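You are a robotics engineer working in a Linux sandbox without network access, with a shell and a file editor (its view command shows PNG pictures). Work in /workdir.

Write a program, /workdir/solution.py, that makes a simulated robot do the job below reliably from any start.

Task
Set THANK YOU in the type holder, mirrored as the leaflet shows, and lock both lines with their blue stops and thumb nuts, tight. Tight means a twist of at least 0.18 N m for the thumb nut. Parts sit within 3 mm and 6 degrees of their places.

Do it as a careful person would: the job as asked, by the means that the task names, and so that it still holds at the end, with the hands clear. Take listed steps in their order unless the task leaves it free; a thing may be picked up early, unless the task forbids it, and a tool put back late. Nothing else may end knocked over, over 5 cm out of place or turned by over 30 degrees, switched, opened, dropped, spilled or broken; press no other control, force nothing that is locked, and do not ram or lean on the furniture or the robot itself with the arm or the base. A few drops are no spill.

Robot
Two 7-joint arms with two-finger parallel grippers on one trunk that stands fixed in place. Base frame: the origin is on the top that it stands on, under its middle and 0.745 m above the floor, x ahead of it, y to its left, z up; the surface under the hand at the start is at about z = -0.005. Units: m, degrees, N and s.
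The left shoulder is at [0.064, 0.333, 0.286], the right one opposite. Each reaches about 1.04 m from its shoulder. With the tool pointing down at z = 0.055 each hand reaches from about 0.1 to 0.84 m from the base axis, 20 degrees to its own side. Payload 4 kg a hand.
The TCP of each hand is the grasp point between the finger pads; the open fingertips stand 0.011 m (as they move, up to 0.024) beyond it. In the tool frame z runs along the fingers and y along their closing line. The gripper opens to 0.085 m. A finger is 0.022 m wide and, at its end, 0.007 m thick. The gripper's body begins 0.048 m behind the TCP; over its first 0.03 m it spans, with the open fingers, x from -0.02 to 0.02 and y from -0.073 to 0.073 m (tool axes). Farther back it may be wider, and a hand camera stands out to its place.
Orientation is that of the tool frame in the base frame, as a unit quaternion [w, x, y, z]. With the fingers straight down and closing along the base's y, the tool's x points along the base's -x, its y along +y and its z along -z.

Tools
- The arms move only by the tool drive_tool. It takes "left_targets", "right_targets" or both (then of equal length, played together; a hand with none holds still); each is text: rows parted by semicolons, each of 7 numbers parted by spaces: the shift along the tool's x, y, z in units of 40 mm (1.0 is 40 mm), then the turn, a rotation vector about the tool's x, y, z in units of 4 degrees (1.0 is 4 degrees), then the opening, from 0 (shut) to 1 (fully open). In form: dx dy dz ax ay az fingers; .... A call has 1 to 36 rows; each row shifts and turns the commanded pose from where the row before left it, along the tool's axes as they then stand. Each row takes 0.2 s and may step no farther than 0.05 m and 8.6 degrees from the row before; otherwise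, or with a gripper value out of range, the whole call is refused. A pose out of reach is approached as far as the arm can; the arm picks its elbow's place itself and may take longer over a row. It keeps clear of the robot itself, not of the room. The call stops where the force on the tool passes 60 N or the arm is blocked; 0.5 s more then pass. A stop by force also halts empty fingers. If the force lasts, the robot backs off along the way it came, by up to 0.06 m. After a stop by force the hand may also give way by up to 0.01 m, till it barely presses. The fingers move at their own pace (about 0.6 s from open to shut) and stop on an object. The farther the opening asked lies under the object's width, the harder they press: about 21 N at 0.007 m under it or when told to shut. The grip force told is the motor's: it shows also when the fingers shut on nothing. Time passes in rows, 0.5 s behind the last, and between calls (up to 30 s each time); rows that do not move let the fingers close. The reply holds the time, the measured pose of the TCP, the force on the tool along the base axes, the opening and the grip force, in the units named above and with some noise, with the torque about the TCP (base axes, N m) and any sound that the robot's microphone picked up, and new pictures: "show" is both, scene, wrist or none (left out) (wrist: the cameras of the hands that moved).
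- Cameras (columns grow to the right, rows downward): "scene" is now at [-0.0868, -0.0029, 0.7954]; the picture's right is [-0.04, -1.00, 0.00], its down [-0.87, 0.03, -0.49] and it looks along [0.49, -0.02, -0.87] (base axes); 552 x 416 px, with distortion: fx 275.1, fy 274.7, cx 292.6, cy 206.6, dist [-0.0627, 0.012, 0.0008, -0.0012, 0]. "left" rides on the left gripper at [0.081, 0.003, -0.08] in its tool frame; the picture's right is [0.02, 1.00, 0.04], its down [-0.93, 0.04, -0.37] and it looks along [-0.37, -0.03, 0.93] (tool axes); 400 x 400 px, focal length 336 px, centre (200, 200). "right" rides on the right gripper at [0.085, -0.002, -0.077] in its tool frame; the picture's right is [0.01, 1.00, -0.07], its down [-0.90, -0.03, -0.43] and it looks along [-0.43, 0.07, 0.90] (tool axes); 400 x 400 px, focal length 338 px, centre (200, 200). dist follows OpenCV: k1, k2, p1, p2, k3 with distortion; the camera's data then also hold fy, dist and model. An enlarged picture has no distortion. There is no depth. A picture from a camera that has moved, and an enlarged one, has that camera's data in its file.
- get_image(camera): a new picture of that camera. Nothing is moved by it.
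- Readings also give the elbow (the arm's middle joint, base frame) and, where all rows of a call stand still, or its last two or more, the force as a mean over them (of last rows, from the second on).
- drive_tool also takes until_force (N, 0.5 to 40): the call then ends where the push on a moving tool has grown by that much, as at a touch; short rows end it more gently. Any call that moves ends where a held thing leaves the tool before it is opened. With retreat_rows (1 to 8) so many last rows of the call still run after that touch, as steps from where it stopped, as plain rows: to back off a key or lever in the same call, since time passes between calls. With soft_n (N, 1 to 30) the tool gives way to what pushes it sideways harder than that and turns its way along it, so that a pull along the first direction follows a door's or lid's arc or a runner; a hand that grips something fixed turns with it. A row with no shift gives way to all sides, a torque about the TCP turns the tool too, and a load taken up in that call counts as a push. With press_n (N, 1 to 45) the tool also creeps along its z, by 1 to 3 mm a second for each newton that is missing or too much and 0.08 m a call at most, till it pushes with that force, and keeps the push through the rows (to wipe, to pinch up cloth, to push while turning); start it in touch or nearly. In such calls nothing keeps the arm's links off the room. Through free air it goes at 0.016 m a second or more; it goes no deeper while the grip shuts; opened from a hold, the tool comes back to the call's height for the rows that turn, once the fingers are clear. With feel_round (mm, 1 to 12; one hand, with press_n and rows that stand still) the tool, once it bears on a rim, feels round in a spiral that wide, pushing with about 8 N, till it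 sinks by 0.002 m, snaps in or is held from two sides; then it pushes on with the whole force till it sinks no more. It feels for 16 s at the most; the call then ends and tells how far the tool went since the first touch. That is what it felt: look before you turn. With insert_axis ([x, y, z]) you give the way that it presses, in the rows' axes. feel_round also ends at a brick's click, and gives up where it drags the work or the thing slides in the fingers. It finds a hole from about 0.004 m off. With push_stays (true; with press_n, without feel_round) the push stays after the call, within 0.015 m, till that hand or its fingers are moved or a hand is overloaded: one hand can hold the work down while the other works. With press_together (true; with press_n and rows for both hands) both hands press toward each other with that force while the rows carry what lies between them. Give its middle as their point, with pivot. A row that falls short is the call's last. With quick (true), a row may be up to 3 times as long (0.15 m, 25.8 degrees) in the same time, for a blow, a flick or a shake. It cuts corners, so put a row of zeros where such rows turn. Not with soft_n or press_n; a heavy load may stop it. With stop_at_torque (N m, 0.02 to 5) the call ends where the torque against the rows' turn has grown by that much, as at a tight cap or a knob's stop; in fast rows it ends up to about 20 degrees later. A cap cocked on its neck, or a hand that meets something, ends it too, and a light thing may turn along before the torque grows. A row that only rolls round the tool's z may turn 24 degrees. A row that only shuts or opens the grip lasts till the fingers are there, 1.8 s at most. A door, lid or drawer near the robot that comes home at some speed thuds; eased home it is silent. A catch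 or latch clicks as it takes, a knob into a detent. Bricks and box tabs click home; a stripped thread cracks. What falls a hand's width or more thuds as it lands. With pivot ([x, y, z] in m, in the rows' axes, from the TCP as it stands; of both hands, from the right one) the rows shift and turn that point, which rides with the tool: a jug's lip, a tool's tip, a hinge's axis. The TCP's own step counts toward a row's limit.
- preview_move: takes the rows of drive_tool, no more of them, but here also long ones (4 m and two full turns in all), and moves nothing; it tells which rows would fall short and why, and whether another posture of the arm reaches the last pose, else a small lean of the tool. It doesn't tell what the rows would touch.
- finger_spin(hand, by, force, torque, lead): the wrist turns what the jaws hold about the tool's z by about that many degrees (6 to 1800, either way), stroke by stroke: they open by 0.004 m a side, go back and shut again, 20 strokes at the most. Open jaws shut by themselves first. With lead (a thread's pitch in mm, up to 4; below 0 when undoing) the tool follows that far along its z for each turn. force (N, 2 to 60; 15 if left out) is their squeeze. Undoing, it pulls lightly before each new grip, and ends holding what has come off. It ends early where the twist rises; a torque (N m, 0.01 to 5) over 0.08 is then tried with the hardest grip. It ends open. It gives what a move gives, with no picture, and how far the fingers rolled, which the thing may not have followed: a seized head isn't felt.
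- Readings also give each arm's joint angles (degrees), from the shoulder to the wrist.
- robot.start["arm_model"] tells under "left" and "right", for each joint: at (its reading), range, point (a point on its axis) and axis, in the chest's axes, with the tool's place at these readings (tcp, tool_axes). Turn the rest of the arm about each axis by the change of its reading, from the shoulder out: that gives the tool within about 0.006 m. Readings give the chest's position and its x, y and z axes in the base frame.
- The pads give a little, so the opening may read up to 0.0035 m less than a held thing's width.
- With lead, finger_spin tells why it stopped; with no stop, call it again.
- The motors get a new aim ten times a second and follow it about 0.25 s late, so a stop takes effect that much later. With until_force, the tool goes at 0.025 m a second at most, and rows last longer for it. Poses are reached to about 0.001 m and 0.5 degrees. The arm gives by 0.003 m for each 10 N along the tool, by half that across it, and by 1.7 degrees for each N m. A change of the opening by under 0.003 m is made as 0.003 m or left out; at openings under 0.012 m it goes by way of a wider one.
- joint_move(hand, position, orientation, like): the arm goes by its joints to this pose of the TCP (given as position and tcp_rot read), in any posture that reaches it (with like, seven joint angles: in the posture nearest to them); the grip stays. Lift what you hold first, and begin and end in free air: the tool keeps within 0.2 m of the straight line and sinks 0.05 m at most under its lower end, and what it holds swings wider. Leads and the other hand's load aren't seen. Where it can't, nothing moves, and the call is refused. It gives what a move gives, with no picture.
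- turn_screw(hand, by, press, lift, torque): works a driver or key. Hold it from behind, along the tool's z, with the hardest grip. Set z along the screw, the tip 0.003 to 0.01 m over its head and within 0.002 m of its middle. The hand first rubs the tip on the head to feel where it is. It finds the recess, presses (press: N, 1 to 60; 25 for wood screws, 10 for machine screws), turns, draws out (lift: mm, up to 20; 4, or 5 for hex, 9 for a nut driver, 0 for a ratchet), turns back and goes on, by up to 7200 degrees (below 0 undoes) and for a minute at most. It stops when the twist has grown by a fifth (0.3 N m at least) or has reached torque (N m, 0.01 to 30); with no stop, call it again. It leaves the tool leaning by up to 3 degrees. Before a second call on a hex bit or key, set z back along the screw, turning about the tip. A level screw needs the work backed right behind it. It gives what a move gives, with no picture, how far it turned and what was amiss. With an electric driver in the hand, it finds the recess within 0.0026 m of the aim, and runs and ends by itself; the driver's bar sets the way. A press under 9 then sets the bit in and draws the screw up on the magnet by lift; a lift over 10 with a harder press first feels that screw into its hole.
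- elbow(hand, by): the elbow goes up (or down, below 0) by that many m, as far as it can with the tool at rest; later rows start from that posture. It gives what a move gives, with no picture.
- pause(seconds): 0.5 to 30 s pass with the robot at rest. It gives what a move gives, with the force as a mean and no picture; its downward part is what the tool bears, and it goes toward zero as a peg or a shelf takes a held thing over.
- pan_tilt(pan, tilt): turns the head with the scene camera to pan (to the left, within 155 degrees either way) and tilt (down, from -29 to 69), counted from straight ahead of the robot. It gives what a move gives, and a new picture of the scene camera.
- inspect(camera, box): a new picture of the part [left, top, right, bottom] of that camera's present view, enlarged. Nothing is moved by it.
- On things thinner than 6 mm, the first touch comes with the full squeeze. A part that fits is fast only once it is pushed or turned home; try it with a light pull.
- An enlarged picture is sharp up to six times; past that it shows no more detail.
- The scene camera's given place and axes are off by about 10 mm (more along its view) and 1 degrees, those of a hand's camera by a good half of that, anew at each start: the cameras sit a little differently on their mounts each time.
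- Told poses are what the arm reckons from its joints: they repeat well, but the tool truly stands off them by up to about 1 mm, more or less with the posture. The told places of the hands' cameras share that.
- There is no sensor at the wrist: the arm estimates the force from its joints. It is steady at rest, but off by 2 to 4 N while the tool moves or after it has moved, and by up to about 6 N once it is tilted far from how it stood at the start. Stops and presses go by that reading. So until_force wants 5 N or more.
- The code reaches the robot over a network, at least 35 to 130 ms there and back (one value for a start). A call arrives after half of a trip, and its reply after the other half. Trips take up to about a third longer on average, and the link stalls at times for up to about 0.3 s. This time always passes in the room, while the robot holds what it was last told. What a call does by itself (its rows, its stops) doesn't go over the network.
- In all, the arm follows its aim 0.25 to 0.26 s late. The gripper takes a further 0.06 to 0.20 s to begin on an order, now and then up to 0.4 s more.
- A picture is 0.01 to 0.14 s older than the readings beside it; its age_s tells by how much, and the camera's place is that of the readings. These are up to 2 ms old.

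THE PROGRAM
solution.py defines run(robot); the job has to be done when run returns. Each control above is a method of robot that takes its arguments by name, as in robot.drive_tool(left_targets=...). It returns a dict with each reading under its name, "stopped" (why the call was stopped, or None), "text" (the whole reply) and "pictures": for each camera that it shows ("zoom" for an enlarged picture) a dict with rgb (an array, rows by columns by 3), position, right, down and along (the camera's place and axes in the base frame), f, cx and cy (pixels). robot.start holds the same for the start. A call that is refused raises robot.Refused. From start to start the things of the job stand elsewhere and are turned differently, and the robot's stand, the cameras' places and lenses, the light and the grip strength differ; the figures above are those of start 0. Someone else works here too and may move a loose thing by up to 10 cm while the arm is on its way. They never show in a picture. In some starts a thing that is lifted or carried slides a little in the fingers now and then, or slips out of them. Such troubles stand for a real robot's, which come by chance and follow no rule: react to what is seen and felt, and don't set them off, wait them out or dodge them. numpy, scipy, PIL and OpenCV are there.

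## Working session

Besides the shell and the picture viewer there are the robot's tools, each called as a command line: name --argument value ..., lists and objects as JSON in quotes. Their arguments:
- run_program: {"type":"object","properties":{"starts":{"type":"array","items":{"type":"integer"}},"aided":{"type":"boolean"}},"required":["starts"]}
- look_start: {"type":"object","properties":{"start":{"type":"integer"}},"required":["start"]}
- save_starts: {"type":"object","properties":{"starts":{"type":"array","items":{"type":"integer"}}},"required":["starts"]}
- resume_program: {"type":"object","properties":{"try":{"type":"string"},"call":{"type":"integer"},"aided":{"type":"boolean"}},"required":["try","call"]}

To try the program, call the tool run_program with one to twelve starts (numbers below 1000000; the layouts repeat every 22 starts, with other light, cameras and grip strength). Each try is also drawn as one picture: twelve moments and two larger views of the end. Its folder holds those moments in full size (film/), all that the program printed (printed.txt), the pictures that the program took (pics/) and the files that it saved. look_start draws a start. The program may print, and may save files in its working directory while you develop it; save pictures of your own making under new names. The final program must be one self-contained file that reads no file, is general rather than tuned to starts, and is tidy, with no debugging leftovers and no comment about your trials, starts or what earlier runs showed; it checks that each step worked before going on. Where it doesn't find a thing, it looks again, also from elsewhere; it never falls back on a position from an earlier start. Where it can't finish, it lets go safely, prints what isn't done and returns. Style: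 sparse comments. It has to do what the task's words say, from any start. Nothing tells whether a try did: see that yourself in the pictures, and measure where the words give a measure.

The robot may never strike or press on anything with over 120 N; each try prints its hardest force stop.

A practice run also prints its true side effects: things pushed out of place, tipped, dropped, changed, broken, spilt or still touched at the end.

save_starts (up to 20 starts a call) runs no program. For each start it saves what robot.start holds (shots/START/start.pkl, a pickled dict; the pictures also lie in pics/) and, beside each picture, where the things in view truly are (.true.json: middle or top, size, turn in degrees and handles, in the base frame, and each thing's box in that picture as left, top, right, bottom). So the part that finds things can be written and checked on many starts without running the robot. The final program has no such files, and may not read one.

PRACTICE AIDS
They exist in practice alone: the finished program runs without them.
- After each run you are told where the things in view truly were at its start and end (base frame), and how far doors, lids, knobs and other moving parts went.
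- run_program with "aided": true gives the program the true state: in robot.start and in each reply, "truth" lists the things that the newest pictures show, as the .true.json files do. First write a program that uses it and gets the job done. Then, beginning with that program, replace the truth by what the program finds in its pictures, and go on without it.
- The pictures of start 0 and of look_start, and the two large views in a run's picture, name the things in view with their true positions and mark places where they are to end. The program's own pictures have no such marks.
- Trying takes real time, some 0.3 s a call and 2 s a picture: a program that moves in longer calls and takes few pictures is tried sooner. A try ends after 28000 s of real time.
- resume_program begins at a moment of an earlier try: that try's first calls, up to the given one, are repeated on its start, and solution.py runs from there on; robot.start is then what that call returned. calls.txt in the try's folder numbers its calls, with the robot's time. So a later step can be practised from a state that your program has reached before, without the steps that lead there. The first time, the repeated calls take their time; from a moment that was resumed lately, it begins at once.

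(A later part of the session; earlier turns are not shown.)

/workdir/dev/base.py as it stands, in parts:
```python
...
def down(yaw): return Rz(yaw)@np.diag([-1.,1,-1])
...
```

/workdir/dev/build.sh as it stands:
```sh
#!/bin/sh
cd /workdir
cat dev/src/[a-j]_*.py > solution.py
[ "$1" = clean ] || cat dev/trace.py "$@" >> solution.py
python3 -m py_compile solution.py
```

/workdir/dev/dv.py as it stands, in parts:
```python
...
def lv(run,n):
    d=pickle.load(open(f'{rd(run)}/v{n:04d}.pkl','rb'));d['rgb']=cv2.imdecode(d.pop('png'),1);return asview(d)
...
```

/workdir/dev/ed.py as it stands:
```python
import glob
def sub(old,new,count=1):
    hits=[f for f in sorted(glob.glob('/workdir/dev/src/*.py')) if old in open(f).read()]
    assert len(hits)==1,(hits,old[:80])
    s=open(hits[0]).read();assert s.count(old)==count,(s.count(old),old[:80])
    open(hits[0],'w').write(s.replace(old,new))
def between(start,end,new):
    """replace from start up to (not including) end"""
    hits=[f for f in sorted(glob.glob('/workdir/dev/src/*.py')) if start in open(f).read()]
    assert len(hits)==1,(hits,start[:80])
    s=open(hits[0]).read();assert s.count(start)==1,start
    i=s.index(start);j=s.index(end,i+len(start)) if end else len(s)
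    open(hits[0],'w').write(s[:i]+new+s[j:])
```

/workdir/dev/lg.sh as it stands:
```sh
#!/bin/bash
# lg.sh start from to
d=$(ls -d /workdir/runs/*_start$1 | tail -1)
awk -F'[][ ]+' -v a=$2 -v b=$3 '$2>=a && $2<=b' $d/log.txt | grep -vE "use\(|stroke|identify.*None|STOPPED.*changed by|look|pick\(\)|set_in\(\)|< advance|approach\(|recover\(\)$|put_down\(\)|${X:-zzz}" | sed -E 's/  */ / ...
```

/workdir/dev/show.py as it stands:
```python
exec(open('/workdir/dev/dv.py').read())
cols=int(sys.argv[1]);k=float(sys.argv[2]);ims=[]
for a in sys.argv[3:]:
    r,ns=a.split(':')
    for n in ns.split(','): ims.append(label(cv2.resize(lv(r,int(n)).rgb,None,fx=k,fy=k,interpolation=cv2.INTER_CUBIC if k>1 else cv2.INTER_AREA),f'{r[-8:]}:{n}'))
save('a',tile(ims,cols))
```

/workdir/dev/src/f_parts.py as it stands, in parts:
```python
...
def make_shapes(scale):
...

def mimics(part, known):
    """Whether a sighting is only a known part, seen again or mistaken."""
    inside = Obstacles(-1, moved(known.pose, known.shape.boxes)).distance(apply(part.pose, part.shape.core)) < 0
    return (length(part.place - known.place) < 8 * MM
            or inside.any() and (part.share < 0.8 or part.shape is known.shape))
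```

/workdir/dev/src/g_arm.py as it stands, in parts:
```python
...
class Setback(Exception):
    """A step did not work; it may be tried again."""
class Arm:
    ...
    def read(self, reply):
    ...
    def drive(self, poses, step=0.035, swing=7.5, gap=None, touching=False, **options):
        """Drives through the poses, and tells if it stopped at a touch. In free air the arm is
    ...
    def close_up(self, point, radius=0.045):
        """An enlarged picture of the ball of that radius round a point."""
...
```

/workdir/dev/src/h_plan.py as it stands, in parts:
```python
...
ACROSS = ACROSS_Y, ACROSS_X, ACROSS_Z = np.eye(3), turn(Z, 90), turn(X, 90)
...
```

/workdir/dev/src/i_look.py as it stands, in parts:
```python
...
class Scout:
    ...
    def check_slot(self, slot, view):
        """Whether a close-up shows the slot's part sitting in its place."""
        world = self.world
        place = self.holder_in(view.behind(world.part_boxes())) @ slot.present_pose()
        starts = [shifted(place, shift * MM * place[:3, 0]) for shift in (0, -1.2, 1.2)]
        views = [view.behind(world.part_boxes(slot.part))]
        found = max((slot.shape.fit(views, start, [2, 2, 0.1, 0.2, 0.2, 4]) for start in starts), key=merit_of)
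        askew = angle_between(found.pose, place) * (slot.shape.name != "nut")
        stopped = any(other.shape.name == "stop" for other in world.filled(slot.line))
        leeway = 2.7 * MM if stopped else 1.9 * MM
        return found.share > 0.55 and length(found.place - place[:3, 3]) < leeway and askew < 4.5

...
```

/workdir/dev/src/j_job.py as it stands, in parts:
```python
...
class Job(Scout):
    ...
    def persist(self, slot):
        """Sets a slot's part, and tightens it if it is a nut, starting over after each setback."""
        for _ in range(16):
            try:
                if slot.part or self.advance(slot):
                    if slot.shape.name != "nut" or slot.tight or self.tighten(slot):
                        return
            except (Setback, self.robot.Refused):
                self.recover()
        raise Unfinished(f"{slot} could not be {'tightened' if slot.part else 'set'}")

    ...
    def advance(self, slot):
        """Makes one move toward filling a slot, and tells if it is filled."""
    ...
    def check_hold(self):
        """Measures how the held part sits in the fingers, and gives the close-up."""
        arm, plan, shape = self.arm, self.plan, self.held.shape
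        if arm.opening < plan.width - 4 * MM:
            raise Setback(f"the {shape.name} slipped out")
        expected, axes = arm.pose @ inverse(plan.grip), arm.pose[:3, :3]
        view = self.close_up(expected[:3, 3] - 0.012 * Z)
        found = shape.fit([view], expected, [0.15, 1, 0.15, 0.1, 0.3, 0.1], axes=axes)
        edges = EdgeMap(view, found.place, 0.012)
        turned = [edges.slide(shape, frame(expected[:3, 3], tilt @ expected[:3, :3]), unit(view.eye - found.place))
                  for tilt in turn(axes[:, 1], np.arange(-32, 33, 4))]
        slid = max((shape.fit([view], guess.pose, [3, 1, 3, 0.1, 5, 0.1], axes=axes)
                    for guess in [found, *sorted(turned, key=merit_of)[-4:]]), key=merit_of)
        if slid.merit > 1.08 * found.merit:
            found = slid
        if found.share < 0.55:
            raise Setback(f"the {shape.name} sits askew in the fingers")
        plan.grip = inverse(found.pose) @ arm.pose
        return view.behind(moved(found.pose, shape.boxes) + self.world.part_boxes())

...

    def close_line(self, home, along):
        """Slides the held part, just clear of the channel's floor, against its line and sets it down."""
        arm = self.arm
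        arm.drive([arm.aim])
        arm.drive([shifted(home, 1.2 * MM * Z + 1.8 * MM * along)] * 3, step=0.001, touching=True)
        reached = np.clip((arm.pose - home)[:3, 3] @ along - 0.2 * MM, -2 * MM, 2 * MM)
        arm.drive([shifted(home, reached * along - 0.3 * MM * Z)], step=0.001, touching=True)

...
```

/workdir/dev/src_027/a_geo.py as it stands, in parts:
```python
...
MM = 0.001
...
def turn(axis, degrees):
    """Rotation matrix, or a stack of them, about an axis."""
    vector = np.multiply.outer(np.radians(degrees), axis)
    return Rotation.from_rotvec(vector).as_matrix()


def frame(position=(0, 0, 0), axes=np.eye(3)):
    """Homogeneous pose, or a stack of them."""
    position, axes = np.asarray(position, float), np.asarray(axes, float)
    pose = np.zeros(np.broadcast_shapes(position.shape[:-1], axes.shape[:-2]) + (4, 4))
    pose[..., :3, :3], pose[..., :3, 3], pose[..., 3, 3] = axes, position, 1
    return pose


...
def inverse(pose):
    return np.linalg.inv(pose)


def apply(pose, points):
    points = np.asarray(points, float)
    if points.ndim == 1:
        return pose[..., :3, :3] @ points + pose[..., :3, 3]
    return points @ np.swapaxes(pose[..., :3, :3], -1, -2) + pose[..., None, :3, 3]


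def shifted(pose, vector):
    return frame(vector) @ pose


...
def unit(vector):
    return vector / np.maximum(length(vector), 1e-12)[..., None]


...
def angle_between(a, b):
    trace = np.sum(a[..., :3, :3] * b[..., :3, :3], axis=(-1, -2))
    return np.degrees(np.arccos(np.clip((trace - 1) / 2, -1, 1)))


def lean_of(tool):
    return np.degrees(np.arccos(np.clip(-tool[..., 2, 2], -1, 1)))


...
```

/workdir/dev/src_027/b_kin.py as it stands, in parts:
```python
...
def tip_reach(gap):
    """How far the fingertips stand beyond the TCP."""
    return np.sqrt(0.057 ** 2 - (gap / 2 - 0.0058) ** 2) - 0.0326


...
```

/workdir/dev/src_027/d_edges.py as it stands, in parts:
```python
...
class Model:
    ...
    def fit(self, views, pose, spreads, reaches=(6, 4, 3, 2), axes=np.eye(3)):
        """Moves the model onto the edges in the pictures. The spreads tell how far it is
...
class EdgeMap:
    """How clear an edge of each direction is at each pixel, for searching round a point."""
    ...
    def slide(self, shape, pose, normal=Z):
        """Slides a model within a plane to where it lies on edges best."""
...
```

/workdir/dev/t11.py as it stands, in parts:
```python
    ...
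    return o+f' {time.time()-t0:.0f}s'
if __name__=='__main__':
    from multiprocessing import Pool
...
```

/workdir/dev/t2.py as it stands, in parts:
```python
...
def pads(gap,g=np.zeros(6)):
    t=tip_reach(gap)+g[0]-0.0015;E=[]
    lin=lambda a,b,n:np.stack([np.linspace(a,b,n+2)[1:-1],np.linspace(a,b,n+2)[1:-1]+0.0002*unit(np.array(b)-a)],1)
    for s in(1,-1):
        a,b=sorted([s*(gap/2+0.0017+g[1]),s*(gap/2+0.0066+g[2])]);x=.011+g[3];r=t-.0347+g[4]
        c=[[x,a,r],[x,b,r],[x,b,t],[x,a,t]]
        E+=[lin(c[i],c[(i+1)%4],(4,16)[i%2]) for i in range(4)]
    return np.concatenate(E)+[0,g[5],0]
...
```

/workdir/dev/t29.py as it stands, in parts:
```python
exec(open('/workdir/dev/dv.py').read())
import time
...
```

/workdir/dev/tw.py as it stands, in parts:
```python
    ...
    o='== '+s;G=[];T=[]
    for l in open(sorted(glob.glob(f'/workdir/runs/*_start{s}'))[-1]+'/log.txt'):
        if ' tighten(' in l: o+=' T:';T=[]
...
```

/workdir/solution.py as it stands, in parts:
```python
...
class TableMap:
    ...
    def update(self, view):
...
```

View /workdir/dev/a.png

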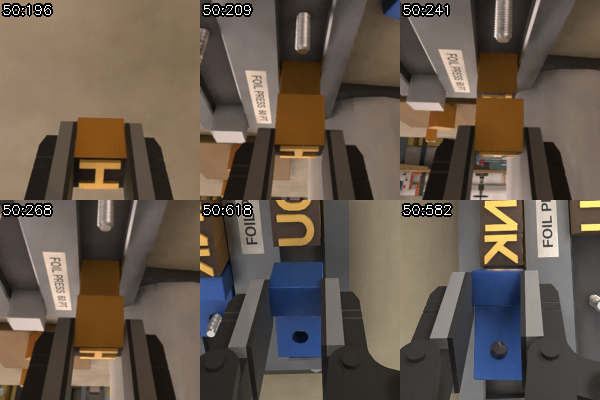

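```bash
cd /workdir && cat > dev/t30.py <<'EOF'
exec(open('/workdir/dev/dv.py').read())
import re
def cases(run):
    L=open(run+'/log.txt').read().splitlines();sc=[float(m) for l in L for m in re.findall(r'calibrate = ([0-9.]+)',l)]
    if not sc: return
    shapes=make_shapes(sc[0]);cur=None
    for l in L:
        m=re.search(r'choose_plan\(the (.*) of line.*grip\[([^\]]*)\] lean(\d+)',l)
        if m: cur=dict(shape=shapes[m[1]],p=np.array(m[2].split(),float)*MM,lean=int(m[3]))
        if 'advance(' in l: cur=None
        m=re.search(r'\[ *(\d+) .*< approach = .*yaw(\S+) tilt(\d+)',l)
        if m and cur:
            if int(m[3])>3 or cur['shape'].name=='nut': cur=None;continue
            R=turn(Z,-float(m[2]))@lv(run,int(m[1])).tool[:3,:3]
            C=np.array([a@b@c for a in ACROSS for b in turn(Y,np.arange(0,360,10)) for c in turn(Z,[0,180])])
            C=C[abs(lean_of(C)-cur['lean'])<1]
            cur['grip']=frame(cur['p'],C[np.argmin(angle_between(C,R))])
        m=re.search(r'check_hold\(\) = view(\d+) grip pose\[([^\]]*)\]h(\S+)l([0-9.]+)',l)
        if m and cur and 'grip' in cur:
            cur['n']=int(m[1]);cur['got']=(np.array(m[2].split(),float),float(m[4]));yield cur;cur=None
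def describe(view,expected,found):
    d=(found.place-expected[:3,3])/MM;ax=view.tool[:3,:3];h=unit(np.cross(Z,ax[:,1]));h=h*np.sign(h@ax[:,0])
    los=unit(expected[:3,3]-view.eye);rot=Rotation.from_matrix(found.pose[:3,:3]@expected[:3,:3].T).as_rotvec(degrees=True)@ax[:,1]
    ac=np.cross(ax[:,1],los)
    return d@h,d[2],d@los,d@ac,rot,np.degrees(np.arctan2(-los@h,-los[2]))
def old(shape,view,expected):
    axes=view.tool[:3,:3]
    found = shape.fit([view], expected, [0.15, 1, 0.15, 0.1, 0.3, 0.1], axes=axes)
    edges = EdgeMap(view, found.place, 0.012)
    turned = [edges.slide(shape, frame(expected[:3, 3], tilt @ expected[:3, :3]), unit(view.eye - found.place)) for tilt in turn(axes[:, 1], np.arange(-32, 33, 4))]
    slid = max((shape.fit([view], guess.pose, [3, 1, 3, 0.1, 5, 0.1], axes=axes) for guess in [found, *sorted(turned, key=merit_of)[-4:]]), key=merit_of)
    return found,slid
if __name__=='__main__':
  for run in sorted(glob.glob('runs/02[678]_*')):
    o={};big=[]
    for c in cases(run):
        v=lv(run,c['n']);e=v.tool@inverse(c['grip']);f,s=old(c['shape'],v,e);D=describe(v,e,s)
        if abs(D[3])>1.8 or abs(D[4])>4: big.append(f"{c['shape'].name[:2]}{c['n']}:h{D[0]:.1f} z{D[1]:.1f} ac{D[3]:.1f} r{D[4]:.0f} v{D[5]:.0f}")
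        else: o.setdefault(v.side[0],[]).append(D[2])
    print(run[5:].replace('_start','/'),' '.join(f'{k}{len(x)}:{np.mean(x):.1f}±{np.std(x):.1f}' for k,x in o.items()),'|','; '.join(big),flush=True)
EOF
OMP_NUM_THREADS=1 python3 dev/t30.py
```

```text
026/1 r15:1.1±1.2 | 
026/11  | 
026/15 r11:0.4±0.9 l4:-0.1±0.4 | 
026/16 r16:1.1±1.2 | 
026/18 r11:1.4±0.6 | 
026/19 r16:1.4±2.0 | 
026/2 r15:0.4±1.4 | 
026/20 l12:1.0±1.2 | 
026/4 r12:1.3±0.6 | 
026/5 r14:2.0±0.8 | A147:h-1.9 z-2.7 ac1.9 r1 v70
026/7 r10:1.4±1.0 l2:2.4±0.4 | U323:h0.2 z-2.9 ac1.9 r-3 v38
026/9 r13:1.5±0.9 | 
027/22 l11:1.4±1.0 | sh85:h-6.6 z-2.9 ac-1.9 r-7 v51
027/25 r14:1.4±1.0 | 
027/28  | 
027/30 l12:1.0±0.5 | 
027/32 l12:1.8±0.7 r1:0.5±0.0 | 
027/33 r13:2.4±1.6 l1:4.0±0.0 | 
027/34 r14:0.9±0.6 | 
027/35 r15:1.6±1.4 | 
027/36 l12:0.8±0.6 | 
027/37 r12:1.3±0.6 l1:3.7±0.0 | 
027/43 l12:0.6±1.5 | 
027/61 r15:0.9±1.3 l1:1.3±0.0 | 
028/28 r11:0.8±0.9 l6:1.6±1.5 | sh115:h-0.9 z1.3 ac-1.0 r-6 v3
028/29 r11:0.8±1.1 l2:1.7±1.0 | 
028/33 r11:1.5±0.9 l3:3.4±1.0 | sh85:h-3.0 z4.0 ac-4.5 r-27 v77; A197:h-1.2 z-4.1 ac2.2 r-1 v47
028/38 r16:2.5±1.9 | 
028/50 r10:0.6±1.3 l8:3.1±3.3 | lo105:h-1.1 z-3.3 ac-0.3 r-8 v13; H209:h-5.2 z-3.9 ac2.1 r1 v72; H241:h-3.4 z-3.0 ac2.5 r19 v82; H326:h-2.9 z-3.5 ac3.1 r19 v82; H351:h-3.2 z-3.4 ac2.9 r19 v82; st582:h0.0 z4.5 ac-0.9 r-10 v12
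028/55 r13:1.7±1.1 l1:4.3±0.0 | st382:h-1.2 z-2.5 ac1.5 r5 v58
```

```bash
cd /workdir && X='travel.*j\[|id =|approach =|find\(|pick  at|audit' W=150 N=22 dev/lg.sh 50 650 680; grep -E 'SLOT the (U|O|Y|long)' runs/028_start50/log.txt | tail -8 | cut -c1-120; python3 dev/show.py 3 0.6 50:618,643,648
```

```text
[ 650] lower([169.1 244.6 42.7]h94.1l6.5, True) = 0.02219 at [169.4 245.5 64.9]h94.0l6.4 F[-1.2 1.8 0.2] open20.4 
[ 651] < set_in !! the stop of line 2 does not go in
[ 655] check_hold() = view655 grip [11.2 -0.2 28.7]h0.3l6.5 
[ 657] lower([ 340.5 -100.3 33.2]h120.3l6.5, True) = -0.001909 at [ 342. -100.1 31.3]h120.6l6.9 F[-0.5 0.7 -0.8] open20.4 
[ 659] < put_down = False 
[ 659] < recover = False 
[ 659] advance(the stop of line 2)
[ 659] choose_plan(the stop of line 2) = <plan right c26 grip[10.4 0. 25.9] lean0 -> the stop of line 2> 
[ 663] id = <stop [ 345.6 -108.5 4.5] yaw119.9 tilt0 s0.98 m238> 
[ 665] reach_in([340.4 -99.4 30.4]h119.9l0.0)  at [340.6 -99.2 29.9]h119.7l0.3 F[-0.8 1.9 0.6] open31.6 
[ 667] < pick  at [340.9 -98.9 70.1]h119.7l0.3 F[-1.1 -0.2 -1. ] open20.4 
[ 671] check_hold() = view671 grip [11.7 0.2 26.3]h0.0l0.5 
[ 673] lower([169.2 243.6 41.5]h93.9l0.5, True) = 0.01034 at [169.3 244.1 51.8]h93.6l0.7 F[-1.2 0.5 0.8] open20.4 
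[ 676] check_hold() = view676 grip [11.6 0.2 26.4]h0.0l0.5 
[ 678] lower([169.2 242.3 41.7]h93.9l0.5, True) = 0.0005064 at [169.3 243.2 42.2]h94.0l0.6 F[0.5 2.3 0.6] open20.4 
[ 683   1597s]   SLOT the long spacing block of line 2 view683 True [0.03 0.22] dz0.0 a0.2 s1.00
[ 683   1597s]   SLOT the Y of line 2 view683 True [0.03 0.45] dz0.0 a0.3 s0.93
[ 683   1597s]   SLOT the O of line 2 view683 True [-0.2   0.33] dz0.0 a0.4 s0.83
[ 683   1597s]   SLOT the U of line 2 view683 True [-0.15  0.16] dz0.0 a1.1 s0.89
[1140   2506s]   SLOT the long spacing block of line 2 view1140 True [0.04 0.13] dz0.0 a0.2 s1.00
[1140   2506s]   SLOT the Y of line 2 view1140 True [0.02 0.37] dz-0.0 a0.5 s0.95
[1140   2506s]   SLOT the O of line 2 view1140 True [0.19 0.27] dz0.0 a0.1 s0.85
[1140   2506s]   SLOT the U of line 2 view1140 True [-0.05  0.12] dz0.0 a0.6 s0.89
```

View /workdir/dev/a.png

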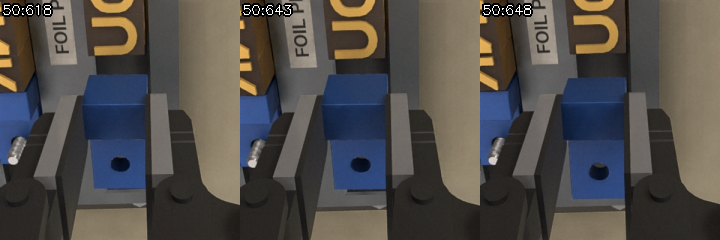

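```bash
cd /workdir && cat > dev/e.py <<'EOF'
from ed import *
between('''        expected, axes = arm.pose @ inverse(plan.grip), arm.pose[:3, :3]''','''        if found.share < 0.55:
            raise Setback(f"the {shape.name} sits askew''','''        expected = arm.pose @ inverse(plan.grip)
        view = self.close_up(expected[:3, 3] - 0.012 * Z)
        found = fit_held(shape, view, expected, arm.pose @ frame((tip_reach(plan.width) - 4 * MM) * Z))
''')
sub('''def mimics(part, known):''','''def fit_held(shape, view, expected, pads):
    """A part between the finger pads: as expected, unless it has clearly slid or swung."""
    axes = pads[:3, :3]
    firm = shape.fit([view], expected, [0.15, 1, 0.15, 0.1, 0.3, 0.1], axes=axes)
    edges, sight = EdgeMap(view, firm.place, 0.012), unit(firm.place - view.eye)
    swung = [edges.slide(shape, frame(expected[:3, 3], tilt @ expected[:3, :3]), sight)
             for tilt in turn(axes[:, 1], np.arange(-32, 33, 4))]
    slid = max((shape.fit([view], guess.pose, [3, 1, 3, 0.1, 5, 0.1], axes=axes)
                for guess in [firm, *sorted(swung, key=merit_of)[-4:]]),
               key=lambda part: part.merit * (1 - angle_between(part.pose, expected) / 150))
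    if slid.merit < 1.08 * firm.merit:
        return firm
    # One picture tells depth poorly; within that doubt, a short and mostly downward slide is likeliest.
    weights = sight * [1, 1, 0.25]
    slip = apply(slid.pose @ inverse(expected), pads[:3, 3]) - pads[:3, 3]
    depth = np.clip(slip @ weights / (sight @ weights), -2.5 * MM, 5 * MM)
    return replace(slid, pose=shifted(slid.pose, -depth * sight))


def mimics(part, known):''')
sub('''    def close_line(self, home, along):
        """Slides the held part, just clear of the channel's floor, against its line and sets it down."""
        arm = self.arm
        arm.drive([arm.aim])
        arm.drive([shifted(home, 1.2 * MM * Z + 1.8 * MM * along)] * 3, step=0.001, touching=True)
''','''    def close_line(self, home, along):
        """Slides the held part, just clear of the channel's floor, against its line and sets it down."""
        arm, press = self.arm, 0 if self.plan.short else 1.8 * MM
        arm.drive([arm.aim])
        arm.drive([shifted(home, 1.2 * MM * Z + press * along)] * 3, step=0.001, touching=True)
''')
sub('''        leeway = 2.7 * MM if stopped else 1.9 * MM
''','''        leeway = (3.5 if slot.short else 2.7 if stopped else 1.9) * MM
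''')
EOF
python3 dev/e.py && dev/build.sh && cat > dev/t31.py <<'EOF'
exec(open('/workdir/dev/t30.py').read().split("if __name__")[0])
for run in sorted(glob.glob('runs/02[678]_*')):
    big=[]
    for c in cases(run):
        v=lv(run,c['n']);e=v.tool@inverse(c['grip']);s=fit_held(c['shape'],v,e,v.tool@frame((tip_reach(v.opening)-4*MM)*Z));D=describe(v,e,s)
        if abs(D[0])>1.2 or abs(D[1])>1.8 or abs(D[4])>4: big.append(f"{c['shape'].name[:2]}{c['n']}:h{D[0]:.1f} z{D[1]:.1f} r{D[4]:.0f} v{D[5]:.0f}")
    if big: print(run[5:].replace('_start','/'),'; '.join(big),flush=True)
EOF
OMP_NUM_THREADS=1 python3 dev/t31.py; X='travel.*j\[|id =|approach =|find\(|audit' W=150 N=8 dev/lg.sh 22 80 95
```

```text
026/2 N192:h0.4 z-2.0 r-1 v37
026/5 A147:h0.2 z-1.9 r1 v70
026/7 U323:h0.4 z-2.7 r-3 v38
027/22 sh85:h-2.5 z-0.4 r-4 v51
027/33 st427:h-1.3 z-0.4 r-1 v78
028/28 sh115:h-1.0 z0.2 r-6 v3
028/33 sh85:h-3.3 z3.9 r-27 v77; A197:h0.4 z-2.6 r-1 v47
028/38 sh106:h-3.6 z-0.5 r-1 v69
028/50 lo105:h-0.7 z-1.7 r-8 v13; H209:h-0.4 z-2.3 r1 v72; H268:h1.2 z0.1 r2 v73; H326:h2.1 z-2.9 r19 v82; st582:h-0.5 z2.0 r-10 v12
028/55 Y306:h0.4 z-2.1 r-1 v45; st382:h0.8 z-1.2 r5 v58
[ 81] reach_in([ 136.3 -262.9 26.2]h-1.9l10.0)  at [ 135.6 -263.4 26.2]h-1.9l9.9 F[-0.6 1.5 -1.5] open20.0 
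[ 83] < pick  at [ 135.9 -263.4 65.9]h-1.8l9.9 F[ 0.2 0.8 -1.3] open9.9 
[ 85] check_hold() = view85 grip [-0.1 -8.8 25.4]h-90.0l2.6 
[ 88] lower([137.8 -46.8 30.2]h-70.0l2.6, True) = -0.0007462 at [138. -47. 29.5]h-70.5l2.8 F[-1.2 -0.4 0.2] open9.9 
[ 90] < put_down = False 
[ 90] advance(the short of line 1)
[ 90] choose_plan(the short of line 1) = <plan left c17 grip[-0.1 0. 24.9] lean0 -> the short of line 1> 
[ 94] id = <short [137.4 -43.8 4.8] yaw19.7 tilt0 s0.94 m106> 
```

```bash
cd /workdir && sed -i 's/(sight @ weights), -2.5 \* MM, 5 \* MM)/(sight @ weights), -4 * MM, 9 * MM)/' dev/src/f_parts.py && cat dev/src/e_holder.py && dev/build.sh clean && awk 'length>112{print FILENAME":"FNR": "length}' solution.py | wc -l; awk 'length>118' solution.py; python3 -m pyflakes solution.py 2>&1 | head -3; python3 - <<'EOF'
import ast,re,collections
s=open('/workdir/solution.py').read();t=ast.parse(s)
use=collections.Counter();defs=set()
for n in ast.walk(t):
    if isinstance(n,(ast.FunctionDef,ast.ClassDef)): defs.add(n.name)
    if isinstance(n,ast.Name): (use.update([n.id]) if isinstance(n.ctx,ast.Load) else defs.add(n.id))
    if isinstance(n,ast.Attribute): (use.update([n.attr]) if isinstance(n.ctx,ast.Load) else defs.add(n.attr))
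print('unused',sorted(d for d in defs if not use[d]))
for f in ast.walk(t):
    if isinstance(f,ast.FunctionDef):
        L={n.id for n in ast.walk(f) if isinstance(n,ast.Name) and isinstance(n.ctx,ast.Load)}
        S={n.id for n in ast.walk(f) if isinstance(n,ast.Name) and isinstance(n.ctx,ast.Store)}|{a.arg for a in f.args.args}
        if S-L-{'_','self'}: print(f.name,S-L-{'_','self'})
print([m for m in re.findall(r'keep=\w+|keep\b',s)])
EOF
```

```text
# ---------------------------------------------------------------- the holder
# Its frame lies on its top, between the channels' closed ends; x points away from the studs
# and y toward the first line. Sizes are nominal, in mm, and are scaled to what is seen.

CHANNEL_Y, CHANNEL_WIDTH, CHANNEL_LENGTH, CHANNEL_DEPTH = (24.5, -24.5), 22.8, 162.7, 7.0
CHAMFER_WIDTH, CHAMFER_DEPTH = 1.0, 1.8
STUD_X, STUD_TOP = (-131.3, -115.9), 12.2
BODY_X, BODY_Y, BODY_HEIGHT = (-171.15, 8.45), (-49.0, 49.0), 18.3
FLANGE_X, FLANGE_Y = (-185.0, 22.0), (-39.0, 39.0)
LABEL_X, LABEL_Y = (-91.85, -9.85), (-5.85, 5.85)
HOLDER_MIDDLE = np.array([-79 * MM, 0, 0])
USUAL_SCALE = 0.97
PAD = np.array([10.7, 0, 5]) * MM


def outline(xs, ys, z, margin=0):
    xs, ys = np.add(xs, (-margin, margin)), np.add(ys, (-margin, margin))
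    return [(xs[i], ys[j], z) for i, j in ((0, 0), (1, 0), (1, 1), (0, 1), (0, 0))]


def holder_model(scale):
    channels = [((-CHANNEL_LENGTH, 0), (y - CHANNEL_WIDTH / 2, y + CHANNEL_WIDTH / 2)) for y in CHANNEL_Y]
    lines = {-1: [outline(*channel, -CHAMFER_DEPTH) for channel in channels],
             0: [outline(*channel, 0, CHAMFER_WIDTH) for channel in channels] + [outline(BODY_X, BODY_Y, 0)],
             1: [outline(LABEL_X, LABEL_Y, 0.2)]}
    inner, outer = channels[0][1] + CHAMFER_WIDTH * np.array([-1, 1])
    walls = [(BODY_X, ys) for ys in ((BODY_Y[0], -outer), (-inner, inner), (outer, BODY_Y[1]))]
    walls += [(xs, BODY_Y) for xs in ((BODY_X[0], -CHANNEL_LENGTH - CHAMFER_WIDTH), (CHAMFER_WIDTH, BODY_X[1]))]
    boxes = [box(*wall, (-BODY_HEIGHT, 0)) for wall in walls]
    boxes += [box(FLANGE_X, FLANGE_Y, (-BODY_HEIGHT, -CHANNEL_DEPTH))]
    boxes += [box((x - 3, x + 3), (y - 3, y + 3), (0, STUD_TOP)) for x, y in zip(STUD_X, CHANNEL_Y)]
    return Model(lines, 2.0, scale, boxes)


def pad_model(gap):
    """The grey strips that the finger pads turn toward the hand's camera, in the tool frame."""
    y, tip = gap / 2 / MM, tip_reach(gap) / MM
    strips = [np.roll(outline(ys, (tip - 36.1, tip - 2), 10.7), 1, 1)
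              for ys in ((y + 1.6, y + 6.9), (-y - 6.9, -y - 1.6))]
    return Model({sense: [strip[k:k + 2] for strip in strips for k in (sense, sense + 2)]
                  for sense in (0, 1)}, 0.8, 1.0)


def holder_shades(points):
    """Rough brightness of the holder and the table round it."""
    x, y = points[..., 0] / MM / USUAL_SCALE, abs(points[..., 1]) / MM / USUAL_SCALE
    channel = (-CHANNEL_LENGTH, 0), CHANNEL_Y[0] + CHANNEL_WIDTH * np.array([-0.5, 0.5])
    shade = np.ones(x.shape, np.float32)
    for xs, ys, value in ((FLANGE_X, FLANGE_Y, 0.1), (BODY_X, BODY_Y, 0.4), (*channel, 0), (LABEL_X, LABEL_Y, 1.2)):
        shade[(x > xs[0]) & (x < xs[1]) & (y > ys[0]) & (y < ys[1])] = value
    return shade


def spot_holder(view, centre, half, step):
    """The likeliest poses of the holder within a square of the table, as (likeness, pose)."""
    def band(image):
        return cv2.GaussianBlur(image, (0, 0), 1) - cv2.GaussianBlur(image, (0, 0), 0.02 / step)

    grid = level_grid(centre, half + 0.12, step)
    colours, inside = view.rectified(grid)
    tone = band(np.log(colours.astype(np.float32).mean(-1) + 40)) * inside
    patch = level_grid([0, 0, 0], 0.12, step)
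    headings = np.arange(0, 360, 4)
    likeness = np.stack([
        cv2.matchTemplate(tone, band(holder_shades(patch @ turn(Z, heading) + HOLDER_MIDDLE)),
                          cv2.TM_CCOEFF_NORMED) for heading in headings])
    edge = len(patch) // 2
    middles = grid[edge:, edge:][:likeness.shape[1], :likeness.shape[2]]
    likeness *= view.shows(view.project(middles))
    found = []
    for _ in range(3):
        k, row, column = np.unravel_index(np.argmax(likeness), likeness.shape)
        pose = frame(middles[row, column], turn(Z, headings[k])) @ frame(-HOLDER_MIDDLE)
        found.append((float(likeness[k, row, column]), pose))
        likeness[:, length(middles - middles[row, column]) < 0.08] = 0
    return found


def track_holder(view, model, pose):
    """The holder as one picture shows it, from a pose that may be off by 3 cm."""
    middle = apply(pose, HOLDER_MIDDLE)
    edges = EdgeMap(view, middle, 0.03)
    starts = [edges.slide(model, shifted(pose, (view.eye - middle) * share)).pose for share in (-0.05, 0, 0.05)]
    return max((model.fit([view], start, [15, 15, 15, 3, 3, 4], (8, 6, 5, 4, 3, 2)) for start in starts),
               key=merit_of)


def fit_camera(sightings, holder, scale, holder_known, finger=None):
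    """The error of a hand camera's mount, and the holder's pose and scale, from pairs of a picture
    and the holder as it shows there. `finger` is one point as told and as seen, in the camera's axes."""
    marks, seen = holder_model(1.0).strokes[::6, 0], []
    for view, sighting in sightings:
        points = apply(sighting.pose, sighting.shape.strokes[::6, 0])
        seen.append((view, marks[view.sees(points)], view.project(points[view.sees(points)])))
    doubt = [1.5 * MM] * 3 + [0, 0, 0.003, 0] if holder_known else [0.03] * 3 + [0, 0, 0.1, 0.1]
    spreads = np.array([8 * MM] * 3 + [0.015] * 3 + doubt + ([0.4 * MM] * 3 + [8e-4] * 3) * len(seen))

    def misses(scaled):
        values, rows = scaled * spreads, [scaled]
        for (view, points, pixels), slack in zip(seen, values[13:].reshape(-1, 6)):
            view.correct(nudge(values) @ nudge(slack))
            drawn = view.project(apply(holder @ nudge(values[6:]), points * (scale + values[12])))
            rows.append((drawn - pixels).ravel() / 0.4)
        if finger:
            rows.append(np.cross(apply(inverse(nudge(values)), finger[0]), unit(finger[1])) / (0.08 * MM))
        return np.concatenate(rows)

    values = least_squares(misses, np.zeros(len(spreads)), loss="soft_l1", f_scale=2).x * spreads
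    return nudge(values), holder @ nudge(values[6:]), scale + values[12]


def finger_offset(view, tool, gap):
    """Where the finger pads seem to be off their place, in the tool's axes."""
    pads, bare = pad_model(gap), view.behind([], keep=False)
    fits = [pads.fit([bare], tool @ frame(np.array([0, y, z]) * MM), [0, 2, 2, 0, 0, 0], (4, 3, 2), tool[:3, :3])
            for y in (-1.2, 0, 1.2) for z in (-3, -1.5, 0, 1.5, 3)]
    return apply(inverse(tool), max(fits, key=merit_of).place)
34
        if best and best.share > 0.9 and (best.shape.name not in BLOCK_WIDTHS or best.shape.uprightness(best.pose) > 0.99):
        return all(beyond < np.array([np.ptp(FLANGE_X), np.ptp(BODY_Y)]) / 2 * self.scale * MM + [margin, max(margin, 0)])
        last = min(other.pose[0, 3] for other in self.slots if other.line == slot.line and other.shape.name in LETTERS)
        rim = apply(world.holder, [(x * MM, y * MM * world.scale, 0) for x in range(-150, 1, 5) for y in (-43, -9, 9, 43)])
python3.13: No module named pyflakes
unused ['ACROSS_X', 'ACROSS_Z', '_', '__str__', 'run', 'torque']
['keep=True', 'keep', 'keep=False', 'keep']
```

```bash
cd /workdir && awk 'length>110{print FNR": "$0}' solution.py | cut -c1-140; ls runs/028_start38/v00[01]*.pkl runs/028_start29/v00[01]*.pkl | xargs -n1 basename | tr '\n' ' '
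```

```text
127:     balls = [(x, y + dy, tip - dz, 0) for x in (-11, 11) for dy in (0, 2.5, 5, 7.5) for dz in (0, 5, 9, 13, 17, 22)]
501:     walls += [(xs, BODY_Y) for xs in ((BODY_X[0], -CHANNEL_LENGTH - CHAMFER_WIDTH), (CHAMFER_WIDTH, BODY_X[1]))]
522:     for xs, ys, value in ((FLANGE_X, FLANGE_Y, 0.1), (BODY_X, BODY_Y, 0.4), (*channel, 0), (LABEL_X, LABEL_Y, 1.2)):
556:     starts = [edges.slide(model, shifted(pose, (view.eye - middle) * share)).pose for share in (-0.05, 0, 0.05)]
588:     fits = [pads.fit([bare], tool @ frame(np.array([0, y, z]) * MM), [0, 2, 2, 0, 0, 0], (4, 3, 2), tool[:3, :3])
693:     shapes.append(Shape("stop", "blue", {0: edges}, boxes, [UPRIGHT, *ON_A_SIDE[:3], turn(Y, 199)], [UPRIGHT], scale))
696:     edges = [circle(0, side * level, radius) for side in (1, -1) for level, radius in ((z, 11.7), (z - 0.9, 12.5))]
738:         if part.shape.name in BLOCK_WIDTHS and not (part.share > 0.72 and part.shape.is_plain(view, part.pose)):
748:         if best and best.share > 0.9 and (best.shape.name not in BLOCK_WIDTHS or best.shape.uprightness(best.pose) > 0.99):
778:     inside = Obstacles(-1, moved(known.pose, known.shape.boxes)).distance(apply(part.pose, part.shape.core)) < 0
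835:         labels, count = ndimage.label(ndimage.binary_opening(self.brown & (self.range < 0.5), np.ones((4, 4))))
850:     marks = [(view, *sift.detectAndCompute(cv2.cvtColor(view.rgb, cv2.COLOR_RGB2GRAY), None)) for view in views]
954:         tool, elbow = (self.park, elbow_up(self.base, self.park)[1]) if self.working else (self.pose, self.elbow)
1062:             if np.all(clearance(tools) > min(needed, at_ends)) and np.all(abs(elbow_up(base, tools)[0][:, 5]) < 115):
1081: OVERLOOKS = frame([(-0.035, 0, -0.09), (-0.02, 0.04, -0.08), (-0.02, -0.04, -0.08), (0, 0, -0.12), (0.04, 0, -0.09)])
1104:         shift, depth = (w.reshape(-1, 1) * MM for w in np.meshgrid(np.arange(-15, 15.1, 1.5), np.arange(6, 23, 1.2)))
1113:             lacking = np.maximum(min(100, len(face) / 3) - touched.sum(1), 0) + 60 * np.maximum(off_centre - 6.5, 0)
1118:                 costs.append(60 / spread[good] + (0.1 * off_centre ** 2 + 0.2 * abs(lever) + 0.4 * lacking)[good])
1150:             (letters if name in LETTERS else blocks).append(Slot(shape, line, frame(end + shape.half * [-1, 0, 1])))
1152:         stops.append(Slot(shapes["stop"], line, frame(stud + (BLOCK_HEIGHT / 2 * Z - STOP_HOLE * X) * scale * MM)))
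1173:     return min((plan for plan in plans if plan and np.isfinite(plan.cost)), key=lambda plan: plan.cost, default=None)
1203:             usable = np.block([[over_table(pose @ each.tools, each.width) for each in grips] for pose in poses])
1217:         return set(missing) <= set(LETTERS) and missing.total() <= sum(not part.legible for part in self.parts)
1221:         return all(beyond < np.array([np.ptp(FLANGE_X), np.ptp(BODY_Y)]) / 2 * self.scale * MM + [margin, max(margin, 0)])
1230:                              (top - CHANNEL_DEPTH * self.scale * MM, lambda place: self.over_holder(place, 0))):
1237:         return [item for part in self.parts if part not in without for item in moved(part.pose, part.shape.boxes)]
1277:         tests = [lambda poses: np.where(Obstacles(obstacles.table).clearance(poses, finger_balls(gaps[0])[::6]) > 0,
1293:         costs = self.costs(arm, part.pose @ twins[:, None] @ grips.tools, [grips.width, grips.width + PICK_PLAY],
1314:         costs = self.costs(arm, self.holder @ goals[:, None] @ grips.tools, [grips.width, grips.width + RELEASE_PLAY],
1321:         last = min(other.pose[0, 3] for other in self.slots if other.line == slot.line and other.shape.name in LETTERS)
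1322:         for short, arm in itertools.product(np.arange(0, max(slot.pose[0, 3] - last, 0) + MM, 8 * MM), self.arms):
1363:                 total = self.costs(arm, goals[:, None] @ tools[chosen], [width, width + PICK_PLAY], obstacles, 0.25)
1364:                 facing = goals[:, :3, 0 if part.shape.uprightness(lying) > 0.9 else 2] @ unit(spot - taker.base)
1378:                 plans.append(self.plan_rest(arm, taker, part, (twins @ grips.tools)[good], pick[good], grips.width))
1447:         route = plan_route(arm.base, arm.aim, goal, self.world.obstacles(arm), max(arm.gap, arm.opening), load)
1460:         cost += 0.08 * abs(to_polar(arm.base, tools) - to_polar(arm.base, arm.aim))[:, 5] + 0.1 * lean_of(tools)
1539:         for heading, distance, aside, slant in ((-85, 0.24, (0.03, 0), (0, 0)), (-45, 0.32, (-0.05, 0), (0.35, 0)),
1541:                                                 (45, 0.32, (0.06, 0), (0, 0.4)), (85, 0.24, (-0.02, 0), (0, 0))):
1607:         """Where a picture shows something unknown. Known things are masked in a second pass, to part it from them."""
1638:         """Looks closely at something new, and notes it if it is a part and no thing beyond the table's edge."""
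1645:         rim = apply(world.holder, [(x * MM, y * MM * world.scale, 0) for x in range(-150, 1, 5) for y in (-43, -9, 9, 43)])
1650:                 if np.percentile(part.shape.colours(view, part.pose).mean(-1), 20) < 1.2 * np.median(shades) + 4:
1654:         part = recognise(views, point, [world.shapes[name] for name in names or world.shapes], plausible, expected)
1723:                      if not found() and self.look(point, [0.22, 0.26], world.holder[:3, :3] @ [slant / 2, slant, -1])]
1736:             yield self.survey(found, self.likely_cells(1) * (length(world.map.cells - last_seen) < 0.16), 0.36)
1749:         fits = [self.world.holder_model.fit([view], holder @ frame(shift * MM), [1.5, 1.5, 0.1, 0, 0, 0.1], (4, 3, 2))
1760:         found = max((slot.shape.fit(views, start, [2, 2, 0.1, 0.2, 0.2, 4]) for start in starts), key=merit_of)
1794: TRIALS = np.array([(0, 0, 0), (-1.2, 0, 0), (1.2, 0, 0), (0, 1, 0), (0, -1, 0), (-2.3, 0, 0), (2.3, 0, 0)]) * MM
1851:         later = [other for other in world.filled(slot.line) if world.slots.index(other) > world.slots.index(slot)]
2026:         rest = self.world.plan_rest(arm, plan.taker or arm, self.held, plan.grip[None], np.zeros(1), plan.width)
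2092:         stalled = arm.drive(arc(end, THREAD_PITCH * MM * (start - end) / 360), swing=swing, touching=True, **options)
v0011.pkl v0014.pkl v0016.pkl v0018.pkl v0011.pkl v0014.pkl v0016.pkl v0018.pkl 
```

```bash
cd /workdir && python3 dev/show.py 3 1.2 38:14 29:14 30:14 34:14 35:14 36:14
```

```text
Traceback (most recent call last):
  File "/workdir/dev/show.py", line 5, in <module>
    for n in ns.split(','): ims.append(label(cv2.resize(lv(r,int(n)).rgb,None,fx=k,fy=k,interpolation=cv2.INTER_CUBIC if k>1 else cv2.INTER_AREA),f'{r[-8:]}:{n}'))
                                                        ~~^^^^^^^^^^
  File "<string>", line 19, in lv
FileNotFoundError: [Errno 2] No such file or directory: '/workdir/runs/027_start34/v0014.pkl'
```

View /workdir/dev/a.png

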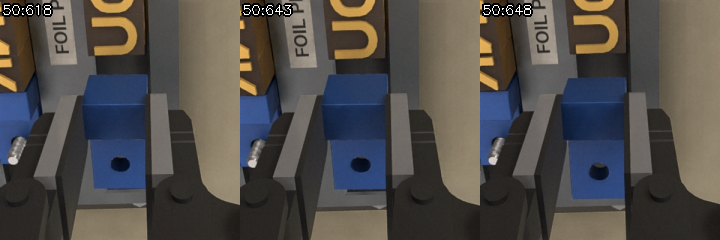

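```bash
cd /workdir && A=""; for s in 38 29 30 34 35 36; do n=$(ls $(ls -d runs/*_start$s | tail -1)/v*.pkl | sed -n 3p | sed -E 's/.*v0*([0-9]+).pkl/\1/'); A="$A $s:$n"; done; python3 dev/show.py 3 1.25 $A && echo ok
```

```text
ok
```

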